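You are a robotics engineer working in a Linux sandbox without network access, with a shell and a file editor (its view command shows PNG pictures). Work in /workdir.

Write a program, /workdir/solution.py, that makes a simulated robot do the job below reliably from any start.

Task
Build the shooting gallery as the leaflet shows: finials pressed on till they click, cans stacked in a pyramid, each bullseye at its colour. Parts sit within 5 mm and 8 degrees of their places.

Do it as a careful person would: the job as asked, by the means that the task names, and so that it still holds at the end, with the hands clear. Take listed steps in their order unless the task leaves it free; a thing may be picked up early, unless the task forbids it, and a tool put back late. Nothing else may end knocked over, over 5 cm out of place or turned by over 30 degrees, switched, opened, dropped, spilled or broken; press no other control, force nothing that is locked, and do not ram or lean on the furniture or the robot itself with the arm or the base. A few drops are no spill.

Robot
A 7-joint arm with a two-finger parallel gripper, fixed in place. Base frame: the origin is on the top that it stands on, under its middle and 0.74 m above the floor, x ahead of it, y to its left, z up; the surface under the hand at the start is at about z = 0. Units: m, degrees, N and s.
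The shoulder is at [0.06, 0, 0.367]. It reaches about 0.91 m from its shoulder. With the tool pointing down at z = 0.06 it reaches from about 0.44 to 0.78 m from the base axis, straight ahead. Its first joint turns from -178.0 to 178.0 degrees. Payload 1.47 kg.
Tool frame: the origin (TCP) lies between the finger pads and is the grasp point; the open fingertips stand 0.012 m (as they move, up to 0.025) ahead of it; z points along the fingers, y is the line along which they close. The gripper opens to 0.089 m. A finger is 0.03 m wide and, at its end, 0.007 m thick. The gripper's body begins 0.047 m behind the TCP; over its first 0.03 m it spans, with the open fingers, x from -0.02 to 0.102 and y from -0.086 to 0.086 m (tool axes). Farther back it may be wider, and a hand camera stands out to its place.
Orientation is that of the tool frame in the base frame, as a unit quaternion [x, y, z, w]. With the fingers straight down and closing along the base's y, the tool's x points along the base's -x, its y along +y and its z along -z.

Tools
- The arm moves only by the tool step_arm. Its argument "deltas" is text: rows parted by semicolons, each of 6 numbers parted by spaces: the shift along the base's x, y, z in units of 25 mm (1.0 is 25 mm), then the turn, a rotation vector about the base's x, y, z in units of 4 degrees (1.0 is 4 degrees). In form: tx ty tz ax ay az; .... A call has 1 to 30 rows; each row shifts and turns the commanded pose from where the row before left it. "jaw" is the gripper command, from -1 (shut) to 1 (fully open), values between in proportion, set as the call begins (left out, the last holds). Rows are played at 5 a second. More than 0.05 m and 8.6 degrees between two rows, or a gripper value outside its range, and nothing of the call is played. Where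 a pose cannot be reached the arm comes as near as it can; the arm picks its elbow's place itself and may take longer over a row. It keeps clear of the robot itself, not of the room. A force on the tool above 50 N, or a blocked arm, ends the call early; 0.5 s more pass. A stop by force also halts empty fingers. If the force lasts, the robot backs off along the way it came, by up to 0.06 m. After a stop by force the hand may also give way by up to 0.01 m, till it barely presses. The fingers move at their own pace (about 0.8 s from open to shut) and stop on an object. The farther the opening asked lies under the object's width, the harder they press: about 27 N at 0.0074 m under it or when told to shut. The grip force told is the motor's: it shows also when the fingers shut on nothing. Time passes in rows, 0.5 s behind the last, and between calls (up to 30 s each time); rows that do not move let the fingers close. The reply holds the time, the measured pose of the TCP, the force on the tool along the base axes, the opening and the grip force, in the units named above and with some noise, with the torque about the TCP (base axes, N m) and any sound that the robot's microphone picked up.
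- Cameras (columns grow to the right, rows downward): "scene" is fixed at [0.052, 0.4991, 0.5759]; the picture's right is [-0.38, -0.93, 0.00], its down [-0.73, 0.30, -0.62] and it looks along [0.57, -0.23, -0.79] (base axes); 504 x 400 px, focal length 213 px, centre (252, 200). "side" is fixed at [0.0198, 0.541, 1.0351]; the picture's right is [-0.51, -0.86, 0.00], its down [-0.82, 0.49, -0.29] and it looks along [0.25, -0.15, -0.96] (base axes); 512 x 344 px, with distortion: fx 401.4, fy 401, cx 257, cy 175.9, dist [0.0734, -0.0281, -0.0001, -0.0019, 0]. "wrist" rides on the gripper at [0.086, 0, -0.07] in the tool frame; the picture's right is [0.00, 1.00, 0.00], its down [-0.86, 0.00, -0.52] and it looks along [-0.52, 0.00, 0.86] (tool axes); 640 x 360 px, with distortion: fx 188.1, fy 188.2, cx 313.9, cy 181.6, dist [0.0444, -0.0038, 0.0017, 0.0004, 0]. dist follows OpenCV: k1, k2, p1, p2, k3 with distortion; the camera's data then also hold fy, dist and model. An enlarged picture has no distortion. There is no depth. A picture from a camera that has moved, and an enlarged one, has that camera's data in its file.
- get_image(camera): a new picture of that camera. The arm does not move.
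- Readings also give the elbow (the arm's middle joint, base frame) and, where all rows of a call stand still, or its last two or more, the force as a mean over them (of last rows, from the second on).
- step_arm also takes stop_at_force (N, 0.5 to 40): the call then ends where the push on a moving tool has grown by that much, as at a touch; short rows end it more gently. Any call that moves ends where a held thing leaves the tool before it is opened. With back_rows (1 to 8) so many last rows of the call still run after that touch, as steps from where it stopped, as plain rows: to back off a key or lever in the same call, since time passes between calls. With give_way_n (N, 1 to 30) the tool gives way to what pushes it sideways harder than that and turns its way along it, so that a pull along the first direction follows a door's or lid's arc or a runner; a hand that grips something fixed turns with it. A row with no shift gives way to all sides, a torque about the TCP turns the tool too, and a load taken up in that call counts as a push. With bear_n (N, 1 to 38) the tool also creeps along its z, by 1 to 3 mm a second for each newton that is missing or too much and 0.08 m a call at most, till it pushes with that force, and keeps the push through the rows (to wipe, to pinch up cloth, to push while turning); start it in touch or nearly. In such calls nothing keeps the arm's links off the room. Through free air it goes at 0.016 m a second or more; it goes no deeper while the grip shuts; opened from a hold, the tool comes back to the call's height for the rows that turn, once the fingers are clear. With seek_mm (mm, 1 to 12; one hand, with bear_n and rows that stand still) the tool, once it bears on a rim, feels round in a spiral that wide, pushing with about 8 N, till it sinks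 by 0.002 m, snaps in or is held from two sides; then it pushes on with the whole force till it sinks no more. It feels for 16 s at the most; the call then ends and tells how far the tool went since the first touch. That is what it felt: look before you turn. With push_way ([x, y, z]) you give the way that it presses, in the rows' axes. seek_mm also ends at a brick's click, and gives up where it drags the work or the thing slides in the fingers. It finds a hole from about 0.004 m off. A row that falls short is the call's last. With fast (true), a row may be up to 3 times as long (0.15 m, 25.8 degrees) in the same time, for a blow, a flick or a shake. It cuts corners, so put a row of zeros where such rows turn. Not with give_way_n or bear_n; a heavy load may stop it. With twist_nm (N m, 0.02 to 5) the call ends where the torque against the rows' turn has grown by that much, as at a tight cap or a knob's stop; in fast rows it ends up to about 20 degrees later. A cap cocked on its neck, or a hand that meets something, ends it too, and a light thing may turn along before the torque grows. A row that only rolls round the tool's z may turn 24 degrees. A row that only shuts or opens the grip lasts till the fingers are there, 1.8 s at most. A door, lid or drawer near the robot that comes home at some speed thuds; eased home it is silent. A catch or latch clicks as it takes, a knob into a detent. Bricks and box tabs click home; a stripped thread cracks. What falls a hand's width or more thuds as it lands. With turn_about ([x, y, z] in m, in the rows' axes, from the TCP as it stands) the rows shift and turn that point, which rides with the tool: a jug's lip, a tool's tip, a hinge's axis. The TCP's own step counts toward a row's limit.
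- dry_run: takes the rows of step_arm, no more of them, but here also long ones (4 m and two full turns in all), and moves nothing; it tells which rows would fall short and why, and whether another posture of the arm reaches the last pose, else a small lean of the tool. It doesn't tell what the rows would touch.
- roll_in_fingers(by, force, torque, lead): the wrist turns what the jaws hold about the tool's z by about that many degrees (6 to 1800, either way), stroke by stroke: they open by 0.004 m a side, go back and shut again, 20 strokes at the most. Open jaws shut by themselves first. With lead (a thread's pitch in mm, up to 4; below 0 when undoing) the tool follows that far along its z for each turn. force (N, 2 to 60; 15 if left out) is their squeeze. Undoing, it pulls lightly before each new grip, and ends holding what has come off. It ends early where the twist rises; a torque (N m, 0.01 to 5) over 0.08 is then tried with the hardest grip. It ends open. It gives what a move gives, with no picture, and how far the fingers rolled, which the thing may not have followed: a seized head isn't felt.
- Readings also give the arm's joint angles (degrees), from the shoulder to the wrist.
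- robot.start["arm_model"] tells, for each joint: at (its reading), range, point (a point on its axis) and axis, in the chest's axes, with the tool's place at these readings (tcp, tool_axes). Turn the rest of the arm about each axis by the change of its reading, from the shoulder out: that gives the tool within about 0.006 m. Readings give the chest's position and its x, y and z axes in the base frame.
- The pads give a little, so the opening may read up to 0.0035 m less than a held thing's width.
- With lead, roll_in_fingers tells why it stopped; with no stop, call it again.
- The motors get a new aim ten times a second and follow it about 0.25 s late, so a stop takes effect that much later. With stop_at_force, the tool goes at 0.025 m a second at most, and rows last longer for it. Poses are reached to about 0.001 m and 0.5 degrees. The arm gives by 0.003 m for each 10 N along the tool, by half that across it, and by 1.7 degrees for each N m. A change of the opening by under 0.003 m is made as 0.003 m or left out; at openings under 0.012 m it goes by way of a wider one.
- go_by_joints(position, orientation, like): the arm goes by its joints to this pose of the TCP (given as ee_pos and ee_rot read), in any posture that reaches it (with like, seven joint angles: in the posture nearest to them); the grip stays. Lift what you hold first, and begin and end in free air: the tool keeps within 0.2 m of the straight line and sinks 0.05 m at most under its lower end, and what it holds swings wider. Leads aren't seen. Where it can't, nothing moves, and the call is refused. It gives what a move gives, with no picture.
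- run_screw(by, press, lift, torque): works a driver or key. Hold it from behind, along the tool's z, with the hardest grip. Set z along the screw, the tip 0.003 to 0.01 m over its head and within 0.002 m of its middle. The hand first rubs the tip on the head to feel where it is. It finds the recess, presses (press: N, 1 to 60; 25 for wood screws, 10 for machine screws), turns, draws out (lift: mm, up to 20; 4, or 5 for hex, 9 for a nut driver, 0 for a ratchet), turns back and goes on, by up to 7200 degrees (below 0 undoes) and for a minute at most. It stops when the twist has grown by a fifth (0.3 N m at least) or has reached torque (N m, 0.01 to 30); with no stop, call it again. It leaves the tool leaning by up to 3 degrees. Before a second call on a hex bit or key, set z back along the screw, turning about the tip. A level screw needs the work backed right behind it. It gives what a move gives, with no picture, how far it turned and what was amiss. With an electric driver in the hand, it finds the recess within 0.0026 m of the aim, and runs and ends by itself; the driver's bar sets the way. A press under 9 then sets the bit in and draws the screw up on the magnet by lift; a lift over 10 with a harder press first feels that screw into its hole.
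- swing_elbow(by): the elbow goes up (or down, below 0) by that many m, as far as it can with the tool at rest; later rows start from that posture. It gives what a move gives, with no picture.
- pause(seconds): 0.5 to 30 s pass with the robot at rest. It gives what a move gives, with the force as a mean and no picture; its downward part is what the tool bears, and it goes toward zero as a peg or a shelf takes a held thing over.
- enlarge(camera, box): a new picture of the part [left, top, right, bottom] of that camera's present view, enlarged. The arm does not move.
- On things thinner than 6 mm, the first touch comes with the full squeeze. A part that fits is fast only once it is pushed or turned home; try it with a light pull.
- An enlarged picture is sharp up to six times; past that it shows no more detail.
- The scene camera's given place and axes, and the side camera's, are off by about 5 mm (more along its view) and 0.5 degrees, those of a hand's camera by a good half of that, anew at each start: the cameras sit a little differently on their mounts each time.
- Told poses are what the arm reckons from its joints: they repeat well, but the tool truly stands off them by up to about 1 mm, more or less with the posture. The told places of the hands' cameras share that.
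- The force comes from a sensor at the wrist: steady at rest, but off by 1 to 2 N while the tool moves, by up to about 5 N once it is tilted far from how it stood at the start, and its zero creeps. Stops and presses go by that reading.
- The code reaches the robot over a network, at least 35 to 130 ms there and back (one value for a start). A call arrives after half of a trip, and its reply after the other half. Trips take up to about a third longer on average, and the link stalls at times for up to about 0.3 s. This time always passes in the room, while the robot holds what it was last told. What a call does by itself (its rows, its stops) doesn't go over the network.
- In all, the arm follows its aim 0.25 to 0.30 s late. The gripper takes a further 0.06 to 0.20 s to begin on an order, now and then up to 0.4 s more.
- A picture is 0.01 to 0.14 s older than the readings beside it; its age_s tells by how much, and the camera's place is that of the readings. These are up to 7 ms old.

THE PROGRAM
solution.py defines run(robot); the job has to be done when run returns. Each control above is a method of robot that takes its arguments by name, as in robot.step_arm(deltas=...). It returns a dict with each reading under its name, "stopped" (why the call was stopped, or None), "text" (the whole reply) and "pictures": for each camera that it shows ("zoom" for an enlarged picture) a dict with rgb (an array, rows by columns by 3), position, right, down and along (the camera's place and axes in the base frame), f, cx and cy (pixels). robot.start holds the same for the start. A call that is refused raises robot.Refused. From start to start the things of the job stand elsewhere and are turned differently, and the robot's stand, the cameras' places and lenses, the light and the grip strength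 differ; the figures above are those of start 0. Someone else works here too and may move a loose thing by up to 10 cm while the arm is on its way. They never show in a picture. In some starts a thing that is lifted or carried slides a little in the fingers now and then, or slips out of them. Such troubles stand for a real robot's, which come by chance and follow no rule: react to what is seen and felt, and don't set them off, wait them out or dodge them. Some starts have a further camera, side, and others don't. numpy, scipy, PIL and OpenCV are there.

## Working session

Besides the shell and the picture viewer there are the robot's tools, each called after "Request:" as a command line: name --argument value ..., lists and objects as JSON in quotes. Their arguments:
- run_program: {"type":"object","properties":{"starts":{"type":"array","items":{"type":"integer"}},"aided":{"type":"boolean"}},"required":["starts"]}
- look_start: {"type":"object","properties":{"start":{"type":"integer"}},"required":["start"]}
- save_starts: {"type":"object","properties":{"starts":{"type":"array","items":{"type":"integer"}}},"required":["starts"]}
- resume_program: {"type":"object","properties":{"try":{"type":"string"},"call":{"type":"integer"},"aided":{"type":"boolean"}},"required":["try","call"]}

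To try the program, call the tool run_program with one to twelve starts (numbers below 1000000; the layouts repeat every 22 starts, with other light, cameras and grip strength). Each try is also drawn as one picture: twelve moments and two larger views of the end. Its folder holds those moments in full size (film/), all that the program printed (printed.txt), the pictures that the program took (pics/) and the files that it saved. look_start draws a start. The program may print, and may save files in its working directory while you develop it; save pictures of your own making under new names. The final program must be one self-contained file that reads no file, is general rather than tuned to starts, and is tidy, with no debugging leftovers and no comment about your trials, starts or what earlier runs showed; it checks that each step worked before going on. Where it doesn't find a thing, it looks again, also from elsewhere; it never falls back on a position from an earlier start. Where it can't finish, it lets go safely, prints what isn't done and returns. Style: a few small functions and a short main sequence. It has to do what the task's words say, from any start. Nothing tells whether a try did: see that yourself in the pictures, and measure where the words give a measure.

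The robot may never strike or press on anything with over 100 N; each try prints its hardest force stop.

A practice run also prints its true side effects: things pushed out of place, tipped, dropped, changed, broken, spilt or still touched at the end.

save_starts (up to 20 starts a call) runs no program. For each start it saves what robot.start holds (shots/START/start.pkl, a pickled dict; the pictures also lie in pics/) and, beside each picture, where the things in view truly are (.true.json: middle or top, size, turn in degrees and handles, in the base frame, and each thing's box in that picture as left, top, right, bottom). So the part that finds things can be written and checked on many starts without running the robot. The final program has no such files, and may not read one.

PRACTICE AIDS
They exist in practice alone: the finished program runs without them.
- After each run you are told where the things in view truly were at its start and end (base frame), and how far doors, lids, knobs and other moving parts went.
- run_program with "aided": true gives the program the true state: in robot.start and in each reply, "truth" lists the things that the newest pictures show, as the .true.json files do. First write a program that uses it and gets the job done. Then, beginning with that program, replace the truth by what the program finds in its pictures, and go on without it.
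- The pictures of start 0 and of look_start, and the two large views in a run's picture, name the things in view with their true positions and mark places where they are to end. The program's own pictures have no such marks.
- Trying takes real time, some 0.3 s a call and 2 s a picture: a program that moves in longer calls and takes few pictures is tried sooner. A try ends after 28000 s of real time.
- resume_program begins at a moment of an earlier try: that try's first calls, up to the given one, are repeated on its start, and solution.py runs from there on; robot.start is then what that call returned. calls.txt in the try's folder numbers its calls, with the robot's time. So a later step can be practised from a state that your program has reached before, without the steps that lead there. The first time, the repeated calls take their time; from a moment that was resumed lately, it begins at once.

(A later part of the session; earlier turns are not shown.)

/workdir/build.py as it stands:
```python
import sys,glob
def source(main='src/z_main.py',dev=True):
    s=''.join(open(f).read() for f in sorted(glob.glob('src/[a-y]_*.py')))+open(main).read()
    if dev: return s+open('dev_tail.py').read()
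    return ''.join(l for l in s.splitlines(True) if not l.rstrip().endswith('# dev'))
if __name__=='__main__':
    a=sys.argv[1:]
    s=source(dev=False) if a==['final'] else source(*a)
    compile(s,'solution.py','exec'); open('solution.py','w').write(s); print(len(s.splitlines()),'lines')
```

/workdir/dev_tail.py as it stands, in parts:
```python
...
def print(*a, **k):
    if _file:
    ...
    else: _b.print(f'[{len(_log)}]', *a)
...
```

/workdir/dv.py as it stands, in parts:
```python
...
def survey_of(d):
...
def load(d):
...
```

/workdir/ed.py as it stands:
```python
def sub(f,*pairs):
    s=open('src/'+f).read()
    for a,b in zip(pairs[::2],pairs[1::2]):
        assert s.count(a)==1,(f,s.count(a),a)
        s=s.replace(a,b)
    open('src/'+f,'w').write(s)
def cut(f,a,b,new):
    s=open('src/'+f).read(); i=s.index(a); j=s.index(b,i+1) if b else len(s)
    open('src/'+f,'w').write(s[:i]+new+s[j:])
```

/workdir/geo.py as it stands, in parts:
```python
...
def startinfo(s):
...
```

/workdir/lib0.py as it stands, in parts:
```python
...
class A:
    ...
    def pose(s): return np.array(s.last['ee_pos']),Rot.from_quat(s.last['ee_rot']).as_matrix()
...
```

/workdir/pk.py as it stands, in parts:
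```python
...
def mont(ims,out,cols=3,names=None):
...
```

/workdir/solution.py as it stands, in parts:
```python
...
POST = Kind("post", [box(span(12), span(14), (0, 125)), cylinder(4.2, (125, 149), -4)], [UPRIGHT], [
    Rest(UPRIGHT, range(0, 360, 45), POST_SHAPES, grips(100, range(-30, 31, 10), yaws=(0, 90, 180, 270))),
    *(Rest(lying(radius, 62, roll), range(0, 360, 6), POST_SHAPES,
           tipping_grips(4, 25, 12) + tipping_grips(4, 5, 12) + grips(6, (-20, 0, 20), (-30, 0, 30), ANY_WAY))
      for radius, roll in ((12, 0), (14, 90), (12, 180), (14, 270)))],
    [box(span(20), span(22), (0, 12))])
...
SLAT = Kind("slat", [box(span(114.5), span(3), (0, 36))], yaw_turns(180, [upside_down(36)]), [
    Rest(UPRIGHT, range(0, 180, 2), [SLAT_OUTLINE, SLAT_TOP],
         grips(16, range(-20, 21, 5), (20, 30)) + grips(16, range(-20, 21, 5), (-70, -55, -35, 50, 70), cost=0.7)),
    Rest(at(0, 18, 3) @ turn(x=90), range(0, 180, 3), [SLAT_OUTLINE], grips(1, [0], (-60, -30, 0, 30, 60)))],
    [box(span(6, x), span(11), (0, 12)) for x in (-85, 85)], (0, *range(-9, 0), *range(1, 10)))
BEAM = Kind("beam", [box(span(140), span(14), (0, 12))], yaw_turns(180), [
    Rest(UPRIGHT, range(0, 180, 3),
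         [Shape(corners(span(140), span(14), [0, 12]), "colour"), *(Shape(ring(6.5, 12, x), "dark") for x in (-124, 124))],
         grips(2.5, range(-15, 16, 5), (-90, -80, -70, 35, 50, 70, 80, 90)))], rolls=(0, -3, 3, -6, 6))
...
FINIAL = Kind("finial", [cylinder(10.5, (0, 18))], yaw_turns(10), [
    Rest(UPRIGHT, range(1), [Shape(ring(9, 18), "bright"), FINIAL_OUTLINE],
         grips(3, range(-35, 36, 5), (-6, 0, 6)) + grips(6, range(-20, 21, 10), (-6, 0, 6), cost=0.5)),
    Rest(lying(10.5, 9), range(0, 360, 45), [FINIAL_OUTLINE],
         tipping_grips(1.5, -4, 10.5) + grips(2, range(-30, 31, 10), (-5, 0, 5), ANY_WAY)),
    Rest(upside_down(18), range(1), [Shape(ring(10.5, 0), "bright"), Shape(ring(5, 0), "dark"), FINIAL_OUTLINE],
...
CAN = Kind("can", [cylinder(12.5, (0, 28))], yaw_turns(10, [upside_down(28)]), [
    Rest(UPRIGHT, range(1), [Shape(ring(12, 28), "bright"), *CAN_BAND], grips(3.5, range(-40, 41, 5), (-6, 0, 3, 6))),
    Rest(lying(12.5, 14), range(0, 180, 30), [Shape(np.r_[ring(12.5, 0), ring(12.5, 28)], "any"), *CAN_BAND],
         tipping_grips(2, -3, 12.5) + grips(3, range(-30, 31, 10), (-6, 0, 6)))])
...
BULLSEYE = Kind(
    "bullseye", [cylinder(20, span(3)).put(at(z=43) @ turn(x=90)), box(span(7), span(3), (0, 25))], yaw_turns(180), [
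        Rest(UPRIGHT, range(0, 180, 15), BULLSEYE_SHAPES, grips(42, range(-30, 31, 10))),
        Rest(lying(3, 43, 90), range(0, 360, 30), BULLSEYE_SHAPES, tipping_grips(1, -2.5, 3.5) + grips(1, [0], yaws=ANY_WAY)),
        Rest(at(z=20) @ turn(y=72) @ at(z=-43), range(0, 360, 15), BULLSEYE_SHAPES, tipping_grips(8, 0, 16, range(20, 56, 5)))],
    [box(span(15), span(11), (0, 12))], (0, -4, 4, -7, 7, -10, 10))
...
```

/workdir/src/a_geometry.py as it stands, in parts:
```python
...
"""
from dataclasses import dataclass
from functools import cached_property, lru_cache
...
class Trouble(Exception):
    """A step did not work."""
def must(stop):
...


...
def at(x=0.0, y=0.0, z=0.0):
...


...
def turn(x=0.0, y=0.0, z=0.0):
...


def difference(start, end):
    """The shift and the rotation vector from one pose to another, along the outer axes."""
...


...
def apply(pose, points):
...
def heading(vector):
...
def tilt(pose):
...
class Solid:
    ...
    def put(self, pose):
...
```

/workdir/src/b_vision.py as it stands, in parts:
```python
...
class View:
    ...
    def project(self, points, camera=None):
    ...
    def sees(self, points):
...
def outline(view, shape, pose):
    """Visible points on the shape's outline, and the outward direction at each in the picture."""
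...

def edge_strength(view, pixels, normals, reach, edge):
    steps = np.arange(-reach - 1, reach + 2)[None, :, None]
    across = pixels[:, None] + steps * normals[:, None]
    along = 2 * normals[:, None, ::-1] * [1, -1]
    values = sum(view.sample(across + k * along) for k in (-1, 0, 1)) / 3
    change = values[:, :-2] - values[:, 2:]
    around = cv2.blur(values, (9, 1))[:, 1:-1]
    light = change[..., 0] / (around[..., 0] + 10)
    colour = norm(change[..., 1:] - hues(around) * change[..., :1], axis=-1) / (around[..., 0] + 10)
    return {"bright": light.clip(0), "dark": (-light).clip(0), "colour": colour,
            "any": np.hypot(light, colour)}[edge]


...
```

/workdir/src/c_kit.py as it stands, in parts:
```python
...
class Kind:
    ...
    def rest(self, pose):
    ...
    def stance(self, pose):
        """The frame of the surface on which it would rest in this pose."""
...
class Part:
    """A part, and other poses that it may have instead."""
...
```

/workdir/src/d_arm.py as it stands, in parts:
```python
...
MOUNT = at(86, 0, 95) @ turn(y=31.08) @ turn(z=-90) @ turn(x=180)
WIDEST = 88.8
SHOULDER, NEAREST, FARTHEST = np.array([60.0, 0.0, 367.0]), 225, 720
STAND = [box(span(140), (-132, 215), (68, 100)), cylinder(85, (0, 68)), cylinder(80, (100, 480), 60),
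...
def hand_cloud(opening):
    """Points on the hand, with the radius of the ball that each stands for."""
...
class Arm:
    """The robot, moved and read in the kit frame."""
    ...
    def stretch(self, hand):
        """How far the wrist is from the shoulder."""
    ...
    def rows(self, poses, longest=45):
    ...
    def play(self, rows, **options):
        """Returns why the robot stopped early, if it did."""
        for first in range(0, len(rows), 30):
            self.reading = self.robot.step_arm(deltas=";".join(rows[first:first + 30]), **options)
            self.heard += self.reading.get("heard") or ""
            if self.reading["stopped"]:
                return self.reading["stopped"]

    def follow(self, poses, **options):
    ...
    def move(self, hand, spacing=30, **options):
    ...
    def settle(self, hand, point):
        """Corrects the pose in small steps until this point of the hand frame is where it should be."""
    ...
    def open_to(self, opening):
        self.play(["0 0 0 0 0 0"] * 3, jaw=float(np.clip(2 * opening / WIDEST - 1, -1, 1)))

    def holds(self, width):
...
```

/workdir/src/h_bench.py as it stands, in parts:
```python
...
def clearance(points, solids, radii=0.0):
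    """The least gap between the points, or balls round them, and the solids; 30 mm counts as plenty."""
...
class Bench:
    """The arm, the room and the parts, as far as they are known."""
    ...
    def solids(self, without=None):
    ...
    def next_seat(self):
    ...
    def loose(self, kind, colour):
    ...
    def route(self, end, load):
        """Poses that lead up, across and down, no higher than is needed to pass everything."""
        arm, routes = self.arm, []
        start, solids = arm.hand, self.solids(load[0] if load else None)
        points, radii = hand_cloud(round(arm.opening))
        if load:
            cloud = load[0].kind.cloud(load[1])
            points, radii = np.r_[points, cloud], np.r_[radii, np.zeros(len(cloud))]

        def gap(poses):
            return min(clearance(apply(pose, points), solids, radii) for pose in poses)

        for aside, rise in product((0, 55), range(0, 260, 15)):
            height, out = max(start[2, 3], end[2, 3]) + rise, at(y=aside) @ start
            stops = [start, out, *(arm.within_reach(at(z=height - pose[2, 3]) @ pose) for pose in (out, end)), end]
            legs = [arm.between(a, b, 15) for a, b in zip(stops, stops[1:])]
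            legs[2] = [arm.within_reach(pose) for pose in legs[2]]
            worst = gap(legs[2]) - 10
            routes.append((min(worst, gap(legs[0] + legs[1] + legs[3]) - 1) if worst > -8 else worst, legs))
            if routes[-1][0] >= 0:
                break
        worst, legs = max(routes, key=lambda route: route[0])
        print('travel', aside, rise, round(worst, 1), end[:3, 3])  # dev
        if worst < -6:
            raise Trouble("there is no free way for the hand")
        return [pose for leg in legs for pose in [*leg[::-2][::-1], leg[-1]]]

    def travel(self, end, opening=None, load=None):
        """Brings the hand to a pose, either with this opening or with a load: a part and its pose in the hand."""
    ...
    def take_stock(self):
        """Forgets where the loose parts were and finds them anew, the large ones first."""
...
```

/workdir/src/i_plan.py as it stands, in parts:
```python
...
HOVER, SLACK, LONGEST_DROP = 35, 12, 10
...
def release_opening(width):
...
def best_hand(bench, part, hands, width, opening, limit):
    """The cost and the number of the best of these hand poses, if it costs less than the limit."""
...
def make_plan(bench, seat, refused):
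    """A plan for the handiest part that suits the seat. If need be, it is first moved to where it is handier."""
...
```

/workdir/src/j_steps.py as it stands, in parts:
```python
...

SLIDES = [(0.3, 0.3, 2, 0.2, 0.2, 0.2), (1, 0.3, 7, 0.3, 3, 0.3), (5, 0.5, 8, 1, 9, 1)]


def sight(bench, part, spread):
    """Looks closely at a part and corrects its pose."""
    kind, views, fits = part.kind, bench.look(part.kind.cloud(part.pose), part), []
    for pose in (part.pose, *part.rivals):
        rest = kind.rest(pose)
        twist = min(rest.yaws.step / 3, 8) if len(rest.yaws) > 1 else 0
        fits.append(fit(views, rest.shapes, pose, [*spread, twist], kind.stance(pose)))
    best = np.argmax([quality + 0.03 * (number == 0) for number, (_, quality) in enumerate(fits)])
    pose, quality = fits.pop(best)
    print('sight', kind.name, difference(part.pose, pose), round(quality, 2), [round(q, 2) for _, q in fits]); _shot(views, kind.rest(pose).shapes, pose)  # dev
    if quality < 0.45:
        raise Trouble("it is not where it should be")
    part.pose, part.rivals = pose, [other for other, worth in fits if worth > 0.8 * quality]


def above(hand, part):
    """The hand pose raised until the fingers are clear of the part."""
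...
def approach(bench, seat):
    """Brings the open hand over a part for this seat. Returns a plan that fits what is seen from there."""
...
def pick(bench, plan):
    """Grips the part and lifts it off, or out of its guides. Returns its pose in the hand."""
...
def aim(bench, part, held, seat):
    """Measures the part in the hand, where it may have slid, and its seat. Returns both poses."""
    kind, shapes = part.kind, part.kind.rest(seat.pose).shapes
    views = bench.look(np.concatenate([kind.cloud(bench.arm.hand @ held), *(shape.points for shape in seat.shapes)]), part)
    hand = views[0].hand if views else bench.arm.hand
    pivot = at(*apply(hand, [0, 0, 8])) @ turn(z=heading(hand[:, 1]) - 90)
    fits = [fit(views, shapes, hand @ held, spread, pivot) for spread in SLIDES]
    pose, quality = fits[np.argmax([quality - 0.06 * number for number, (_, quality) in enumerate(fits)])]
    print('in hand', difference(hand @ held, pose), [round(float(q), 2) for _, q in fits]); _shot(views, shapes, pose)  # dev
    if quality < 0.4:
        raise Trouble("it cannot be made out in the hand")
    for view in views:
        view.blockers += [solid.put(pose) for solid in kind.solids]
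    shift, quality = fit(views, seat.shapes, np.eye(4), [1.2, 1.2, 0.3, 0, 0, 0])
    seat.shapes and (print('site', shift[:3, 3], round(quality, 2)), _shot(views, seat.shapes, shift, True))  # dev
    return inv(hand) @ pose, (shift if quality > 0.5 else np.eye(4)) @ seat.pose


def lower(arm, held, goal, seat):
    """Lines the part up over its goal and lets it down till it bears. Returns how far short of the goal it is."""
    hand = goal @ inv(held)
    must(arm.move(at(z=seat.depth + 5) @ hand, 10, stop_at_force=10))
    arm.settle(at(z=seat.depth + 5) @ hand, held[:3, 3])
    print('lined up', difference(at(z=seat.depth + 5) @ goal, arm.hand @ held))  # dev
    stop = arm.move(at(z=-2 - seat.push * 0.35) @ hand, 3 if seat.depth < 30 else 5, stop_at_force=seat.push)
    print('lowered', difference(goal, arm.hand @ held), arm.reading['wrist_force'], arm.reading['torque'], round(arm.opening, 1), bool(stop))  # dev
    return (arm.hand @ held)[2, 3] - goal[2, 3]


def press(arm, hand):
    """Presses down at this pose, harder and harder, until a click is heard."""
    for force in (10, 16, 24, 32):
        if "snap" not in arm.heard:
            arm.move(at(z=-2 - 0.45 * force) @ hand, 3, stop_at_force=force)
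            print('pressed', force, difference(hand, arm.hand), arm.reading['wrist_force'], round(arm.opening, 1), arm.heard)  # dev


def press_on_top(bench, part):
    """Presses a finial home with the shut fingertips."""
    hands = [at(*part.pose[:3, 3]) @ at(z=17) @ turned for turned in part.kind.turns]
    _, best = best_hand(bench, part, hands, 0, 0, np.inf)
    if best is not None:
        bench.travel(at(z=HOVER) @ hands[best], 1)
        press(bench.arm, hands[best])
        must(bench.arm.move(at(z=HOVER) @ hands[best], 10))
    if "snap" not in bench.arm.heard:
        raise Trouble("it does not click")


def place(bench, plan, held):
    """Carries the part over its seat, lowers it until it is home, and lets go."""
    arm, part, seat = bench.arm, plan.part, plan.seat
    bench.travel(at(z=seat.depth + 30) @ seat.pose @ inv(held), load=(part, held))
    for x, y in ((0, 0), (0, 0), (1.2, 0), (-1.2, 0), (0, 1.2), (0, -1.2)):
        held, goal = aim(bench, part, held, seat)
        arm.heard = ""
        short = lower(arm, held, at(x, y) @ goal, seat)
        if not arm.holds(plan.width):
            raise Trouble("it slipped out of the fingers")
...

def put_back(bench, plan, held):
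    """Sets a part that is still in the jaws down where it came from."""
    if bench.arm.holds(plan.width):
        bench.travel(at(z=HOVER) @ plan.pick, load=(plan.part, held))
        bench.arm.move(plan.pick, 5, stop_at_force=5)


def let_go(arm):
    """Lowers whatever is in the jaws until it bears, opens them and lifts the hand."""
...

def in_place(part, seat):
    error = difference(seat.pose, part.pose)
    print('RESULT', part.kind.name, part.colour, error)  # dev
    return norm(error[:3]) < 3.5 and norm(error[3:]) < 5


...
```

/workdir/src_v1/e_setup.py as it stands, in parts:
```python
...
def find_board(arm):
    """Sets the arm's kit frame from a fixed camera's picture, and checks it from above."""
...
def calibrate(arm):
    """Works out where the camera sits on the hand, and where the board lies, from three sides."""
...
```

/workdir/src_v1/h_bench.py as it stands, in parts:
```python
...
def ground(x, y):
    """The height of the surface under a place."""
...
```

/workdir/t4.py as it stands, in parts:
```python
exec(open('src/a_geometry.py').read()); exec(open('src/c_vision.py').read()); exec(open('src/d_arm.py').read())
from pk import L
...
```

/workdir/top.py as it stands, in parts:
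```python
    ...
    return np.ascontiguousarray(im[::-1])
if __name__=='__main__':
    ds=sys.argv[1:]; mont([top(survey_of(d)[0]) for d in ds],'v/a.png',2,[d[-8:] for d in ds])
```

```bash
cd /workdir; cat > /tmp/e1.py <<'EOF'
from ed import *
sub('b_vision.py','''def edge_strength(''','''def shown(views, shapes, pose):
    """Whether enough of the outlines is in sight to judge by."""
    return sum(len(outline(view, shape, pose)[0]) for view, shape in product(views, shapes)) >= 12


def edge_strength(''')
sub('j_steps.py','''    if quality < 0.45:
        raise Trouble("it is not where it should be")''','''    if quality < 0.45 and shown(views, kind.rest(pose).shapes, pose):
        raise Trouble("it is not where it should be")''',
'''    if quality < 0.4:
''','''    if quality < 0.4 and shown(views, shapes, pose):
''')
cut('j_steps.py','def lower(','def put_back(','''def lower(arm, held, goal, seat):
    """Lines the part up over its goal and lets it down till it bears. Returns whether it went all the way."""
    hand, play = goal @ inv(held), max(3.5, seat.depth / 10)
    must(arm.move(at(z=seat.depth + 6) @ hand, 10, stop_at_force=10))
    arm.settle(at(z=seat.depth + 6) @ hand, held[:3, 3])
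    print('lined up', difference(at(z=seat.depth + 6) @ goal, arm.hand @ held))  # dev
    stop = arm.move(at(z=-play - seat.push * 0.35) @ hand, 3 if seat.depth < 30 else 5, stop_at_force=seat.push)
    print('lowered', difference(goal, arm.hand @ held), arm.reading['wrist_force'], arm.reading['torque'], round(arm.opening, 1), bool(stop))  # dev
    if seat.kind in (POST, BULLSEYE) and seat.depth and play < arm.hand[2, 3] - hand[2, 3] < seat.depth + 3:
        arm.play([STILL] * 5, bear_n=seat.push, seek_mm=3, push_way=[0, 0, -1])
        print('sought', difference(goal, arm.hand @ held), arm.reading['wrist_force'], arm.reading['torque'], round(arm.opening, 1), arm.reading['text'][:400])  # dev
    return arm.hand[2, 3] - hand[2, 3] < play


def place(bench, plan, held):
    """Carries the part over its seat, lowers it until it is home, and lets go."""
    arm, part, seat = bench.arm, plan.part, plan.seat
    bench.travel(at(z=seat.depth + 30) @ seat.pose @ inv(held), load=(part, held))
    for x, y in ((0, 0), (0, 0), (1.2, 0), (-1.2, 0), (0, 1.2), (0, -1.2)):
        held, goal = aim(bench, part, held, seat)
        x, y = np.array([x, y]) + MISAIM(seat)  # dev
        home = lower(arm, held, at(x, y) @ goal, seat)
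        if not arm.holds(plan.width):
            raise Trouble("it slipped out of the fingers")
        if home:
            arm.open_to(release_opening(plan.width))
            part.pose, part.rivals = goal, []
            return must(arm.move(above(arm.hand, part), 10))
        must(arm.move(at(z=seat.depth + 30) @ goal @ inv(held), 10))
    raise Trouble("it does not go in")


def press_on(bench, part):
    """Presses on a finial with the shut fingertips, harder and harder, until it clicks."""
    arm, hands = bench.arm, [at(*part.pose[:3, 3]) @ at(z=20) @ turned for turned in part.kind.turns]
    _, best = best_hand(bench, part, hands, 0, 0, np.inf)
    if best is None:
        raise Trouble("it cannot be reached from above")
    bench.travel(at(z=15) @ hands[best], 1)
    arm.heard = ""
    for force in (16, 24, 32, 40):
        if "snap" not in arm.heard:
            arm.move(at(z=-2 - 0.45 * force) @ hands[best], 3, stop_at_force=force)
            print('pressed', force, difference(hands[best], arm.hand), arm.reading['wrist_force'], round(arm.opening, 1), arm.heard)  # dev
    must(arm.move(at(z=HOVER) @ hands[best], 10))
    if "snap" not in arm.heard:
        raise Trouble("it does not click")


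''')
cut('j_steps.py','def in_place(',None,'''def sits_right(bench, part, seat, tolerance):
    """Looks at a part from the front and tells whether it is in its seat."""
    sight(bench, part, [0.6, 0.6, 3, 1, 1] if seat.depth else [4, 4, 0.4, 0, 0])
    error = difference(seat.pose, part.pose)
    print('RESULT', part.kind.name, part.colour, error)  # dev
    return norm(error[:3]) < tolerance and norm(error[3:]) < 1.5 * tolerance


def build(bench, seat):
    """Fills a seat and checks the result. A part that sits amiss is taken up again."""
    for _ in range(6):
        plan = approach(bench, seat)
        part, held = plan.part, pick(bench, plan)
        try:
            place(bench, plan, held)
        except Trouble:
            put_back(bench, plan, held)
            raise
        if plan.seat is not seat:
            part.pose = at(z=-part.kind.stance(part.pose)[2, 3]) @ part.pose
            continue
        if part.kind is FINIAL:
            press_on(bench, part)
        bench.travel(FRONT, WIDEST)
        if sits_right(bench, part, seat, 3.5) or part.kind is FINIAL:
            seat.part = part
            return
    raise Trouble("it does not come to sit right")


def audit(bench):
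    """Frees the seats of cans and bullseyes that are no longer in place."""
    seats = [seat for seat in bench.seats if seat.part and seat.kind in (CAN, BULLSEYE)]
    if seats:
        bench.travel(FRONT, WIDEST)
    for seat in seats:
        part, seat.part = seat.part, None
        with suppress(Trouble):
            seat.part = part if sits_right(bench, part, seat, 4.8) else None


def MISAIM(seat):  # dev
    return 0  # dev


''')
sub('j_steps.py','''(5, 0.5, 8, 1, 9, 1)]
''','''(5, 0.5, 8, 1, 9, 1)]
FRONT = at(0, -220, 300) @ turn(z=-90) @ turn(y=25) @ at(*-MOUNT[:3, 3])
''')
sub('a_geometry.py','from dataclasses','from contextlib import suppress\nfrom dataclasses')
sub('d_arm.py','WIDEST = 88.8\n','WIDEST, STILL = 88.8, "0 0 0 0 0 0"\n','self.play(["0 0 0 0 0 0"] * 3','self.play([STILL] * 3',
'''        """Returns why the robot stopped early, if it did."""
        for first in range(0, len(rows), 30):
            self.reading = self.robot.step_arm(deltas=";".join(rows[first:first + 30]), **options)
''','''        """Returns why the robot stopped early, if it did."""
        for first in range(0, len(rows), 30):
            try:
                self.reading = self.robot.step_arm(deltas=";".join(rows[first:first + 30]), **options)
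            except self.robot.Refused as refusal:
                return f"refused a move: {refusal}"
''')
open('src/z_main.py','w').write('''# ---------------------------------------------------------------- the job

def work(bench):
    """One round: finds the loose parts and fills the free seats in order, until something goes wrong."""
    try:
        bench.take_stock()
        while bench.next_seat():
            build(bench, bench.next_seat())
    except Trouble as trouble:
        seat = bench.next_seat()
        print(f"Trouble with the {seat.colour} {seat.kind.name}: {trouble}")
        let_go(bench.arm)
    with suppress(Trouble):
        audit(bench)


def run(robot):
    arm = Arm(robot)
    try:
        board_view = find_board(arm)
        calibrate(arm)
    except Trouble as trouble:
        print(f"Nothing was built: {trouble}")
        return
    bench, rounds = Bench(arm, board_view), Counter()
    while bench.next_seat() and rounds[bench.next_seat()] < 4:
        rounds[bench.next_seat()] += 1
        work(bench)
    missing = [f"{seat.colour} {seat.kind.name}" for seat in bench.seats if not seat.part]
    print("Not done: " + ", ".join(missing) if missing else "The shooting gallery is built.")
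''')
sub('a_geometry.py','from contextlib','from collections import Counter\nfrom contextlib')
EOF
python3 /tmp/e1.py 2>&1 || PYTHONPATH=. python3 /tmp/e1.py; python3 build.py; grep -n "travel\|Trouble" runs/013_start9/log.txt | tail -30 | cut -c1-160; grep -n -B12 "no free way" runs/013_start9/log.txt | cut -c1-200 | head -50
```

```text
1534 lines
204:[299] travel 0 0 20 [-185.77  158.97  211.32]
205:[301] travel 0 0 20 [-260.77  158.97  211.32]
209:[305] travel 0 0 20 [-264.49  233.94   41.44]
212:[308] travel 0 0 13.2 [-271.72  229.96   41.42]
215:[314] Trouble with the white finial: the jaws did not close on it
216:[316] travel 0 0 20 [-281.94   87.8   211.32]
217:[321] travel 0 0 20 [-270.    118.97  211.32]
218:[324] travel 0 0 20 [-90.   118.97 211.32]
219:[327] travel 0 0 20 [-49.79 -39.81 211.32]
220:[330] travel 0 0 20 [ 90.   -61.03 211.32]
221:[333] travel 0 0 20 [ 90.   118.97 211.32]
222:[336] travel 0 0 20 [270.   118.97 211.32]
223:[339] travel 0 0 20 [270.   -61.03 211.32]
234:[342] travel 0 0 20 [-335.9   158.97  211.32]
235:[344] travel 0 0 20 [-185.9   158.97  211.32]
236:[346] travel 0 0 20 [-260.9   158.97  211.32]
240:[350] travel 0 0 20 [-264.71  233.91   41.32]
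242:[352] Trouble with the white finial: there is no way to grip it
243:[353] travel 0 0 20 [-281.94   87.8   211.32]
244:[357] travel 0 0 20 [-270.    118.97  211.32]
245:[360] travel 0 0 20 [-90.   118.97 211.32]
246:[363] travel 0 0 20 [-49.79 -39.81 211.32]
247:[366] travel 0 0 20 [ 90.   -61.03 211.32]
248:[369] travel 0 0 20 [ 90.   118.97 211.32]
249:[372] travel 0 0 20 [270.   118.97 211.32]
250:[375] travel 0 0 20 [270.   -61.03 211.32]
261:[378] travel 0 0 20 [-335.92  158.97  211.32]
262:[380] travel 0 0 20 [-185.92  158.97  211.32]
263:[382] travel 0 0 20 [-260.92  158.97  211.32]
266:[384] Trouble with the white finial: there is no way to grip it
148-[229] lifted 20.7 [-0.4, -0.5, -0.1] [0.08, -0.06, -0.01]
149-[229] travel 0 0 6.7 [-127.18   59.51  186.86]
150-[232] in hand [-1.1   0.02 -0.49 -0.03  0.7  -0.02] 0.83 0.84
151-[232] site [-0.23  0.64 -0.07] 0.95
152-[233] lined up [ 0.   -0.06  0.3   0.09 -0.05  0.25]
153-[234] lowered [ 0.85  0.18  0.51  0.09 -0.18 -0.22] [-1.0, -0.5, 1.3] [0.04, -0.09, 0.01] 20.7 True
154-[235] pressed 10 [ 0.86  1.75  0.21  0.09 -0.18 -0.22] [-1.2, 0.2, 1.0] 20.7 
155-[236]   ! step_arm {'heard': 'snap'}
156-[236] pressed 16 [ 1.56  2.76 -2.59  0.3  -0.33 -0.38] [-2.9, -0.3, 15.2] 20.7 snap
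157-[239] sight finial [ 0.87 -0.47  0.03 -0.51 -0.24  0.  ] 0.96 []
158-[239] plan finial white rest 1 cost 1.9 grip [   3.2    0.     4.  -147.4   -0.   103.2] pick [-262.  243.    4.] yaw 121 tilt 20 roll 0 577 [-289.   130.    10.5]
159-[240] travel 55 255 -6.7 [-262.39  242.51   38.71]
160:[240] Trouble with the white finial: there is no free way for the hand
```

```bash
cd /workdir; cat > /tmp/e2.py <<'EOF'
from ed import *
sub('h_bench.py','''            worst = gap(legs[2]) - 10
            routes.append((min(worst, gap(legs[0] + legs[1] + legs[3]) - 1) if worst > -8 else worst, legs))
            if routes[-1][0] >= 0:
                break
        worst, legs = max(routes, key=lambda route: route[0])
        print('travel', aside, rise, round(worst, 1), end[:3, 3])  # dev
        if worst < -6:
''','''            across = gap(legs[2])
            worst = min(across, gap(legs[0] + legs[1] + legs[3])) if across > -3 else across
            routes.append((min(across / 10, worst, 1) - (aside + rise) / 5000, worst, legs))
            if across >= 10 and worst >= 1:
                break
        _, worst, legs = max(routes, key=lambda route: route[0])
        print('travel', aside, rise, round(_, 2), round(worst, 1), end[:3, 3])  # dev
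        if worst < -3:
''')
EOF
PYTHONPATH=. python3 /tmp/e2.py
cat > t7.py <<'EOF'
from dv import *
import dv
from geo import startinfo
dv.white_balance=lambda v:None; dv.dot_colours=lambda v,g:("yellow","red","blue","green")
import builtins
LOG=[]
dv.print=lambda *a:LOG.append(a)
print=builtins.print
class FA(Arm):
    hand=None; opening=88
def fake(s,fin=None,seed=0,rest=1):
    d,R,o=startinfo(s); arm=FA(type('R',(),{'start':d})); arm.kit=at(o[0]*1000,o[1]*1000,11); arm.kit[:3,:3]=R; arm.hand=FRONT
    b=Bench(arm,None); T=[t for f in glob.glob(f'shots/{s}/pics/*scene*.true.json') for t in json.load(open(f))['things']]
    for t in T:
        n=t['name'].split(); kind={'post':POST,'slat':SLAT,'beam':BEAM,'bullseye':BULLSEYE,'can':CAN}[n[-1]]
        P=inv(arm.kit)@at(t['centre'][0]*1000,t['centre'][1]*1000,11)@turn(z=t['yaw']); b.parts.append(Part(kind,'wood' if kind is POST else 'red' if kind is BEAM else 'orange' if kind is CAN else n[0],P)); b.holders+=[o.put(P) for o in kind.holder]
    r=np.random.default_rng(s+100*seed)
    b.parts+=[Part(FINIAL,'white',at(*p[:2],float(ground(np.array([*p[:2],0.]))))@turn(z=p[2] if len(p)>2 else r.uniform(0,360))@FINIAL.rests[rest].pose) for p in fin or [(-345,240),(227,189)]]
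    return b
def go(b,end,opening,load=None):
    b.arm.opening=min(opening,b.arm.opening) if not load else opening
    try: b.route(end,load); out='' if LOG[-1][1:3][0]==0 and LOG[-1][3]>0.9 else ' route(%s,%s,%s,%s)'%LOG[-1][1:5]
    except Trouble: out=' NOROUTE(%s)'%LOG[-1][4]
    b.arm.hand=end; b.arm.opening=opening; return out
def show(b,pl,seat,t,rt):
    part=pl.part; so=b.solids(part)[4:]; w=pl.width; h=pl.seat.pose@pl.grip
    g=lambda h,o:round(clearance(apply(h,hand_cloud(round(o))[0]),so,hand_cloud(round(o))[1]),1)
    if QUIET and not rt and pl.cost<7: return
    print(seat.kind.name,seat.colour,'r',part.kind.rests.index(part.kind.rest(part.pose)),'c%.1f'%pl.cost,'| pick',pl.pick[:3,3].round(),'yaw',round(heading(pl.pick[:,0])),'tilt',round(tilt(pl.pick)),'st',round(b.arm.stretch(pl.pick)),'gap',g(pl.pick,w+SLACK),'| place',('seat' if pl.seat is seat else pl.seat.pose[:3,3].round()),'yaw',round(heading(h[:,0])),'tilt',round(tilt(h)),'gap',g(h,release_opening(w)),'%.1fs'%(time.time()-t),rt)
QUIET=False
def sim(b,seats=None):
    for seat in seats or b.seats:
      for _ in range(5):
        t=time.time()
        try: pl=make_plan(b,seat,[])
        except Trouble as e: print(seat.kind.name,seat.colour,'TROUBLE',e,[p.pose[:3,3].round() for p in b.loose(seat.kind,seat.colour)],'%.1fs'%(time.time()-t)); break
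        rt=go(b,above(pl.pick,pl.part),pl.width+SLACK); b.arm.hand=at(z=18)@pl.pick
        rt+=go(b,at(z=pl.seat.depth+30)@pl.seat.pose@pl.grip,pl.width,(pl.part,inv(pl.grip)))
        show(b,pl,seat,t,rt); pl.part.pose=pl.seat.pose; b.arm.hand=above(pl.seat.pose@pl.grip,pl.part); b.arm.opening=release_opening(pl.width)
        if pl.seat is seat:
            seat.part=pl.part; rt=go(b,FRONT,88); rt and print('  front',rt); break
        pl.part.pose=at(z=-pl.part.kind.stance(pl.part.pose)[2,3])@pl.part.pose
def prebuild(b,n):
    for seat in b.seats[:n]:
        seat.part=b.loose(seat.kind,seat.colour)[0]; seat.part.pose=seat.pose
if __name__=='__main__':
  QUIET='-q' in sys.argv
  for s in map(int,[a for a in sys.argv[1:] if a!='-q']):
    b=fake(s); print('start',s,b.arm.shoulder); sim(b)
EOF
time python3 t7.py -q 0 1 2 5 7 10
```

```text
start 0 [ 395. -227.  356.]
finial white TROUBLE there is no way to grip it [array([-338.,  248.,   -1.])] 20.2s
start 1 [ 335. -237.  356.]
beam red r 0 c4.5 | pick [335. -54.   6.] yaw 89 tilt 10 st 245 gap 4.9 | place seat yaw 180 tilt 10 gap 13.8 0.4s  route(55,0,0.99,14.6)
finial white TROUBLE there is no way to grip it [array([-335.,  241.,   -1.]), array([217., 192.,  -0.])] 46.7s
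finial white TROUBLE there is no way to grip it [array([-335.,  241.,   -1.]), array([217., 192.,  -0.])] 44.7s
start 2 [ 235. -287.  356.]
finial white TROUBLE there is no way to grip it [array([230., 179.,  -0.])] 24.4s
start 5 [-263.04 -244.7   356.  ]
slat teal r 0 c1.0 | pick [-336.   46.    7.] yaw 90 tilt 5 st 288 gap 6.7 | place seat yaw 0 tilt 5 gap 6.6 0.4s  route(55,15,0.99,3.0)
finial white r 1 c7.3 | pick [222. 202.   4.] yaw 111 tilt 40 st 633 gap 2.5 | place [130. 130.  10.] yaw 180 tilt 40 gap 12.4 4.3s 
start 7 [ 385. -237.  356.]
beam red r 0 c3.9 | pick [335. -54.   6.] yaw 89 tilt 10 st 253 gap 4.9 | place seat yaw 180 tilt 10 gap 13.8 0.4s  route(55,0,0.99,14.6)
finial white TROUBLE there is no way to grip it [array([-338.,  247.,   -0.]), array([219., 195.,  -0.])] 40.7s
finial white TROUBLE there is no way to grip it [array([-338.,  247.,   -0.]), array([219., 195.,  -0.])] 47.9s
start 10 [ 285. -287.  356.]
finial white r 1 c8.2 | pick [-347.  241.   -2.] yaw -16 tilt 30 st 712 gap 2.8 | place [-280.  130.    7.] yaw -170 tilt 60 gap 11.3 0.7s 
finial white TROUBLE there is no way to grip it [array([224., 179.,  -0.])] 27.8s
real	5m54.940s
user	5m52.909s
sys	0m0.088s
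```

```bash
cd /workdir; grep -H "find finial" runs/01[123]*/log.txt | cut -c1-130 | awk -F: '{k=$1; c[k]++; if (c[k]<=2) print}'; cat t5.py; ls runs/00[789]*/survey.pkl
```

```text
runs/011_start0/log.txt:[32] find finial white 0.94(-246,95,0;0) 0.92(228,89,0;0) 0.42(1,-106,0;0) 0.29(-44,-109,0;0)
runs/011_start4/log.txt:[32] find finial white 0.83(255,169,0;0) 0.55(-347,239,-3;0) 0.32(44,-109,0;0) 0.32(-14,-106,0;0)
runs/011_start5/log.txt:[33] find finial white 0.88(-304,100,0;0) 0.54(303,238,-3;0) 0.36(13,-106,0;0) 0.25(-41,-109,0;0)
runs/011_start7/log.txt:[32] find finial white 0.97(287,116,0;0) 0.91(-302,104,1;0) 0.36(-14,-106,0;0) 0.34(14,-106,1;0)
runs/011_start8/log.txt:[32] find finial white 0.45(226,188,-3;0) 0.35(-276,187,-3;0) 0.34(-43,-106,0;0) 0.31(0,-106,0;0)
runs/011_start9/log.txt:[33] find finial white 0.52(-263,237,-3;0) 0.32(-43,-109,0;0) 0.30(1,-106,0;0) 0.28(245,137,-1;0)
runs/012_start13/log.txt:[40] find finial white 1.00(283,112,0;0) 0.64(-349,212,-3;0) 0.32(0,-106,0;0) 0.31(44,-106,0;0)
runs/012_start2/log.txt:[40] find finial white 0.87(275,135,0;0) 0.86(-249,165,0;0) 0.32(-1,-105,0;0) 0.28(-45,-106,0;0)
runs/012_start5/log.txt:[41] find finial white 0.88(-304,100,1;0) 0.52(303,238,-3;0) 0.41(2,-106,0;0) 0.30(21,-106,0;0)
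runs/012_start7/log.txt:[40] find finial white 0.97(286,116,0;0) 0.93(-302,104,1;0) 0.38(13,-106,0;0) 0.34(-14,-106,0;0)
runs/012_start9/log.txt:[41] find finial white 0.49(-263,236,-4;0) 0.28(-44,-109,0;0) 0.27(2,-106,0;0) 0.26(244,137,0;0)
runs/013_start0/log.txt:[40] find finial white 0.93 rest 0 [-246.   95.    0.    0.    0.    0.] 1:0.67 1:0.66 1:0.63 rivals 4
runs/013_start0/log.txt:[40] find finial white 0.93 rest 0 [228.  89.   0.  -0.   0.   0.] 1:0.59 1:0.56 1:0.55 rivals 0
runs/013_start4/log.txt:[40] find finial white 0.86 rest 0 [255. 169.   0.   0.  -0.  -0.] 1:0.59 2:0.56 1:0.55 rivals 2
runs/013_start4/log.txt:[40] find finial white 0.92 rest 1 [-346.  239.   -3.   -0.    0.  -76.] 1:0.92 1:0.75 1:0.75 rivals 3
runs/013_start5/log.txt:[41] find finial white 0.90 rest 0 [-304.  100.    0.   -0.    0.    0.] 2:0.66 1:0.65 1:0.64 rivals 3
runs/013_start5/log.txt:[47] find finial white 0.55 rest 1 [305. 238.  -3.  -0.  -0.  -9.] 1:0.53 1:0.52 1:0.51 rivals 3
runs/013_start7/log.txt:[40] find finial white 0.86 rest 0 [-302.  104.    1.    0.    0.   -0.] 1:0.74 2:0.68 1:0.66 rivals 7
runs/013_start7/log.txt:[40] find finial white 0.89 rest 0 [287. 116.   0.  -0.  -0.   0.] 1:0.76 1:0.71 1:0.71 rivals 4
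runs/013_start9/log.txt:[41] find finial white 0.89 rest 0 [245. 137.  -0.  -0.   0.   0.] 2:0.74 1:0.69 1:0.67 rivals 5
runs/013_start9/log.txt:[47] find finial white 0.49 rest 1 [-263.  236.   -3.    0.   -0. -157.] 1:0.49 1:0.48 1:0.48 rivals 4
from dv import *
import dv,resource
class A: pass
dv.VERBOSE=sys.argv.count('-v')
for d in sys.argv[1:]:
    if d[0]=='-': continue
    f=d if d.endswith('.pkl') else d+'/survey.pkl'
    V,k,m=survey_of(f); t=time.time(); print(d)
    a=A(); a.kit=k; a.shoulder=[1]; b=Bench(a,V[7]); b.survey=lambda: Survey(V,b.gains); b.inspect=lambda s,k,c,p: (print('  INSPECT',k.name,p[0][:3,3].round()),s.rank(k,c,p,s.views))[1]; b.take_stock(); print(len(b.parts),round(time.time()-t),'s',resource.getrusage(0).ru_maxrss//1000,'MB')
runs/007_start0/survey.pkl
runs/007_start4/survey.pkl
runs/007_start5/survey.pkl
runs/008_start11/survey.pkl
runs/008_start12/survey.pkl
runs/008_start13/survey.pkl
runs/008_start18/survey.pkl
runs/008_start7/survey.pkl
runs/008_start8/survey.pkl
runs/009_start17/survey.pkl
runs/009_start4/survey.pkl
runs/009_start7/survey.pkl
```

```bash
cd /workdir; python3 t5.py runs/008_start8 runs/008_start13 2>&1 | grep -i "finial\|runs"; cat > /tmp/v.py <<'EOF'
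from dv import *
V,k,m=survey_of('runs/008_start8')
ims=[]
for p in ([226,188,0],[-276,187,0]):
  for v in V:
    if v.picture['f']>220 and v.sees(np.array([p],float))[0]:
        u=v.project(np.array([p],float))[0].round().astype(int); im=cv2.getRectSubPix(v.picture['rgb'],(110,110),tuple(map(float,u))); ims.append(cv2.resize(im,None,fx=3.5,fy=3.5,interpolation=cv2.INTER_CUBIC))
mont(ims,'v/a.png',4,['']*len(ims))
EOF
PYTHONPATH=. python3 /tmp/v.py
```

```text
runs/008_start8Traceback (most recent call last):
  File "/tmp/v.py", line 1, in <module>
    from dv import *
  File "/workdir/dv.py", line 2, in <module>
    exec(build.source("x/empty.py",dev=True).split("# ---------------------------------------------------------------- dev wrapper")[0])
    ~~~~^^^^^^^^^^^^^^^^^^^^^^^^^^^^^^^^^^^^^^^^^^^^^^^^^^^^^^^^^^^^^^^^^^^^^^^^^^^^^^^^^^^^^^^^^^^^^^^^^^^^^^^^^^^^^^^^^^^^^^^^^^^^^^^^
  File "<string>", line 14, in <module>
ModuleNotFoundError: No module named 'cv2'
```

View /workdir/v/a.png

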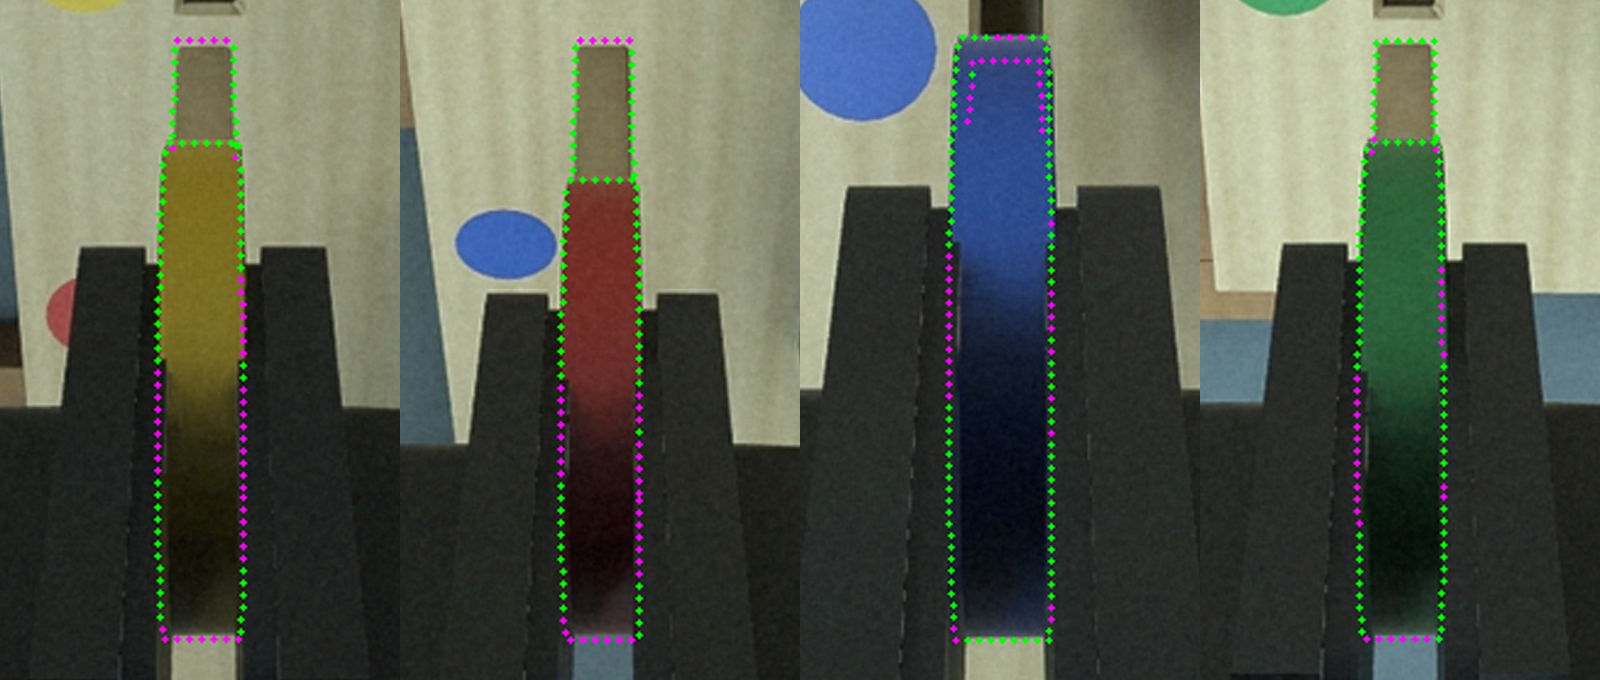

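```bash
cd /workdir; python3 t5.py runs/008_start8 2>&1 | tail -5; cp /tmp/v.py t.py; python3 t.py; ls runs/011_start8 runs/013_start8 | head -30
```

```text
Traceback (most recent call last):
  File "/workdir/t5.py", line 9, in <module>
    a=A(); a.kit=k; a.shoulder=[1]; b=Bench(a,V[7]); b.survey=lambda: Survey(V,b.gains); b.inspect=lambda s,k,c,p: (print('  INSPECT',k.name,p[0][:3,3].round()),s.rank(k,c,p,s.views))[1]; b.take_stock(); print(len(b.parts),round(time.time()-t),'s',resource.getrusage(0).ru_maxrss//1000,'MB')
                                              ~^^^
IndexError: list index out of range
runs/011_start8:
calls.pkl
calls.txt
film
film.png
log.txt
o036.jpg
o045.jpg
o050.jpg
o054.jpg
o063.jpg
o064.jpg
o072.jpg
o077.jpg
o078.jpg
o087.jpg
o088.jpg
o093.jpg
o094.jpg
o099.jpg
o100.jpg
o109.jpg
o110.jpg
o118.jpg
o119.jpg
o123.jpg
o124.jpg
o130.jpg
o131.jpg
o139.jpgTraceback (most recent call last):
  File "/workdir/t.py", line 8, in <module>
    mont(ims,'v/a.png',4,['']*len(ims))
    ~~~~^^^^^^^^^^^^^^^^^^^^^^^^^^^^^^^
  File "/workdir/pk.py", line 6, in mont
    h=max(i.shape[0] for i in ims); w=max(i.shape[1] for i in ims)
ValueError: max() iterable argument is empty
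```

View /workdir/v/a.png

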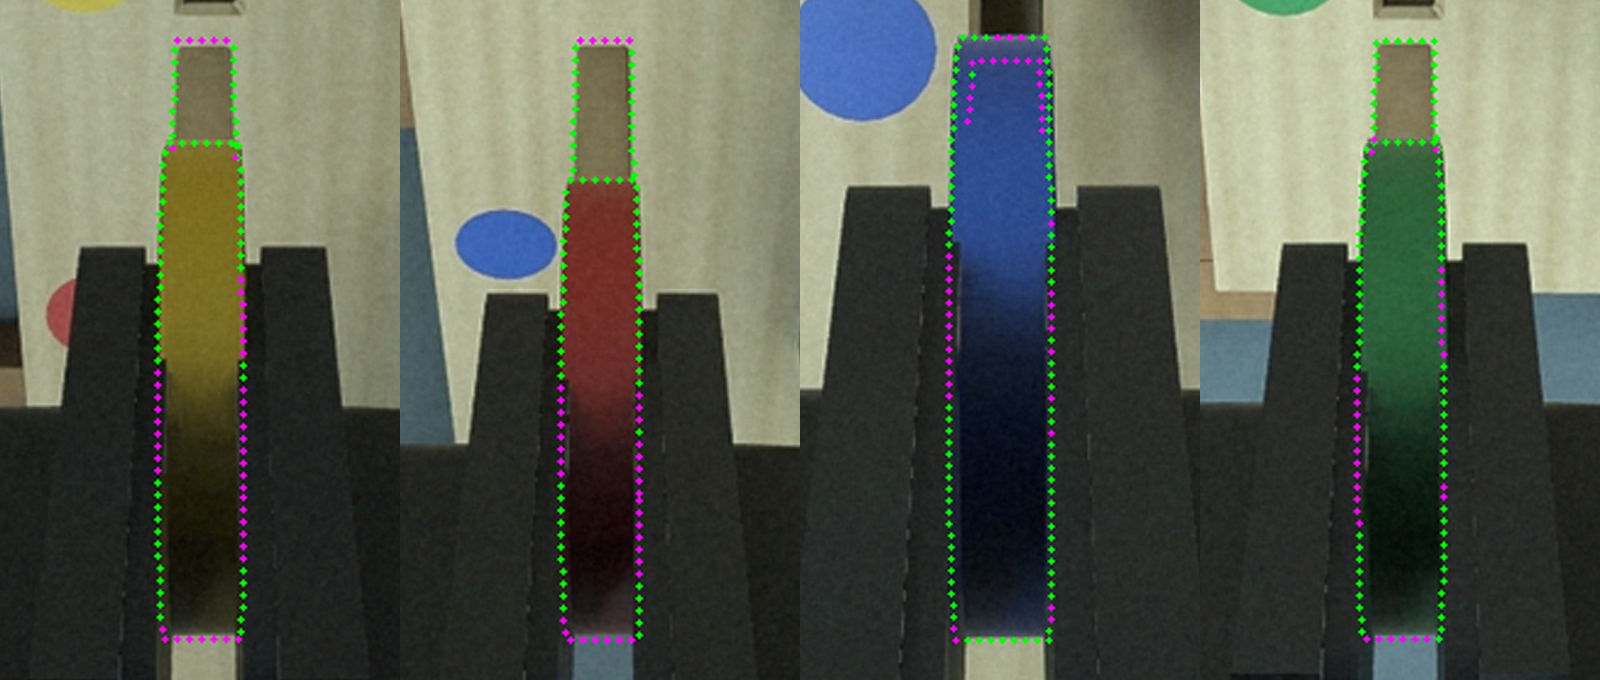

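```bash
cd /workdir; ls runs/013_start8 runs/011_start8/*.pkl| head; sed -i 's/008_start8/011_start8/' t.py; python3 t.py && python3 t5.py runs/011_start8 runs/012_start13/survey0.pkl 2>&1 | grep -i "finial"; python3 - <<'EOF'
from dv import *
EOF
```

```text
runs/011_start8/calls.pkl
runs/011_start8/survey.pkl

runs/013_start8:
calls.txt
film
film.png
log.txt
pics
printed.txt
find finial white 0.91 rest 1 [-276.  189.  -11.    0.   -0.   94.] 1:0.72 1:0.67 0:0.49 rivals 2
find finial white 0.93 rest 1 [226. 189. -11.  -0.   0.  94.] 1:0.93 1:0.69 1:0.69 rivals 2
find finial white 1.00 rest 0 [283. 113.  -0.  -0.  -0.  -0.] 1:0.76 1:0.71 1:0.71 rivals 6
find finial white 0.87 rest 1 [-350.  213.  -11.    0.    0. -171.] 1:0.83 1:0.78 1:0.74 rivals 4
```

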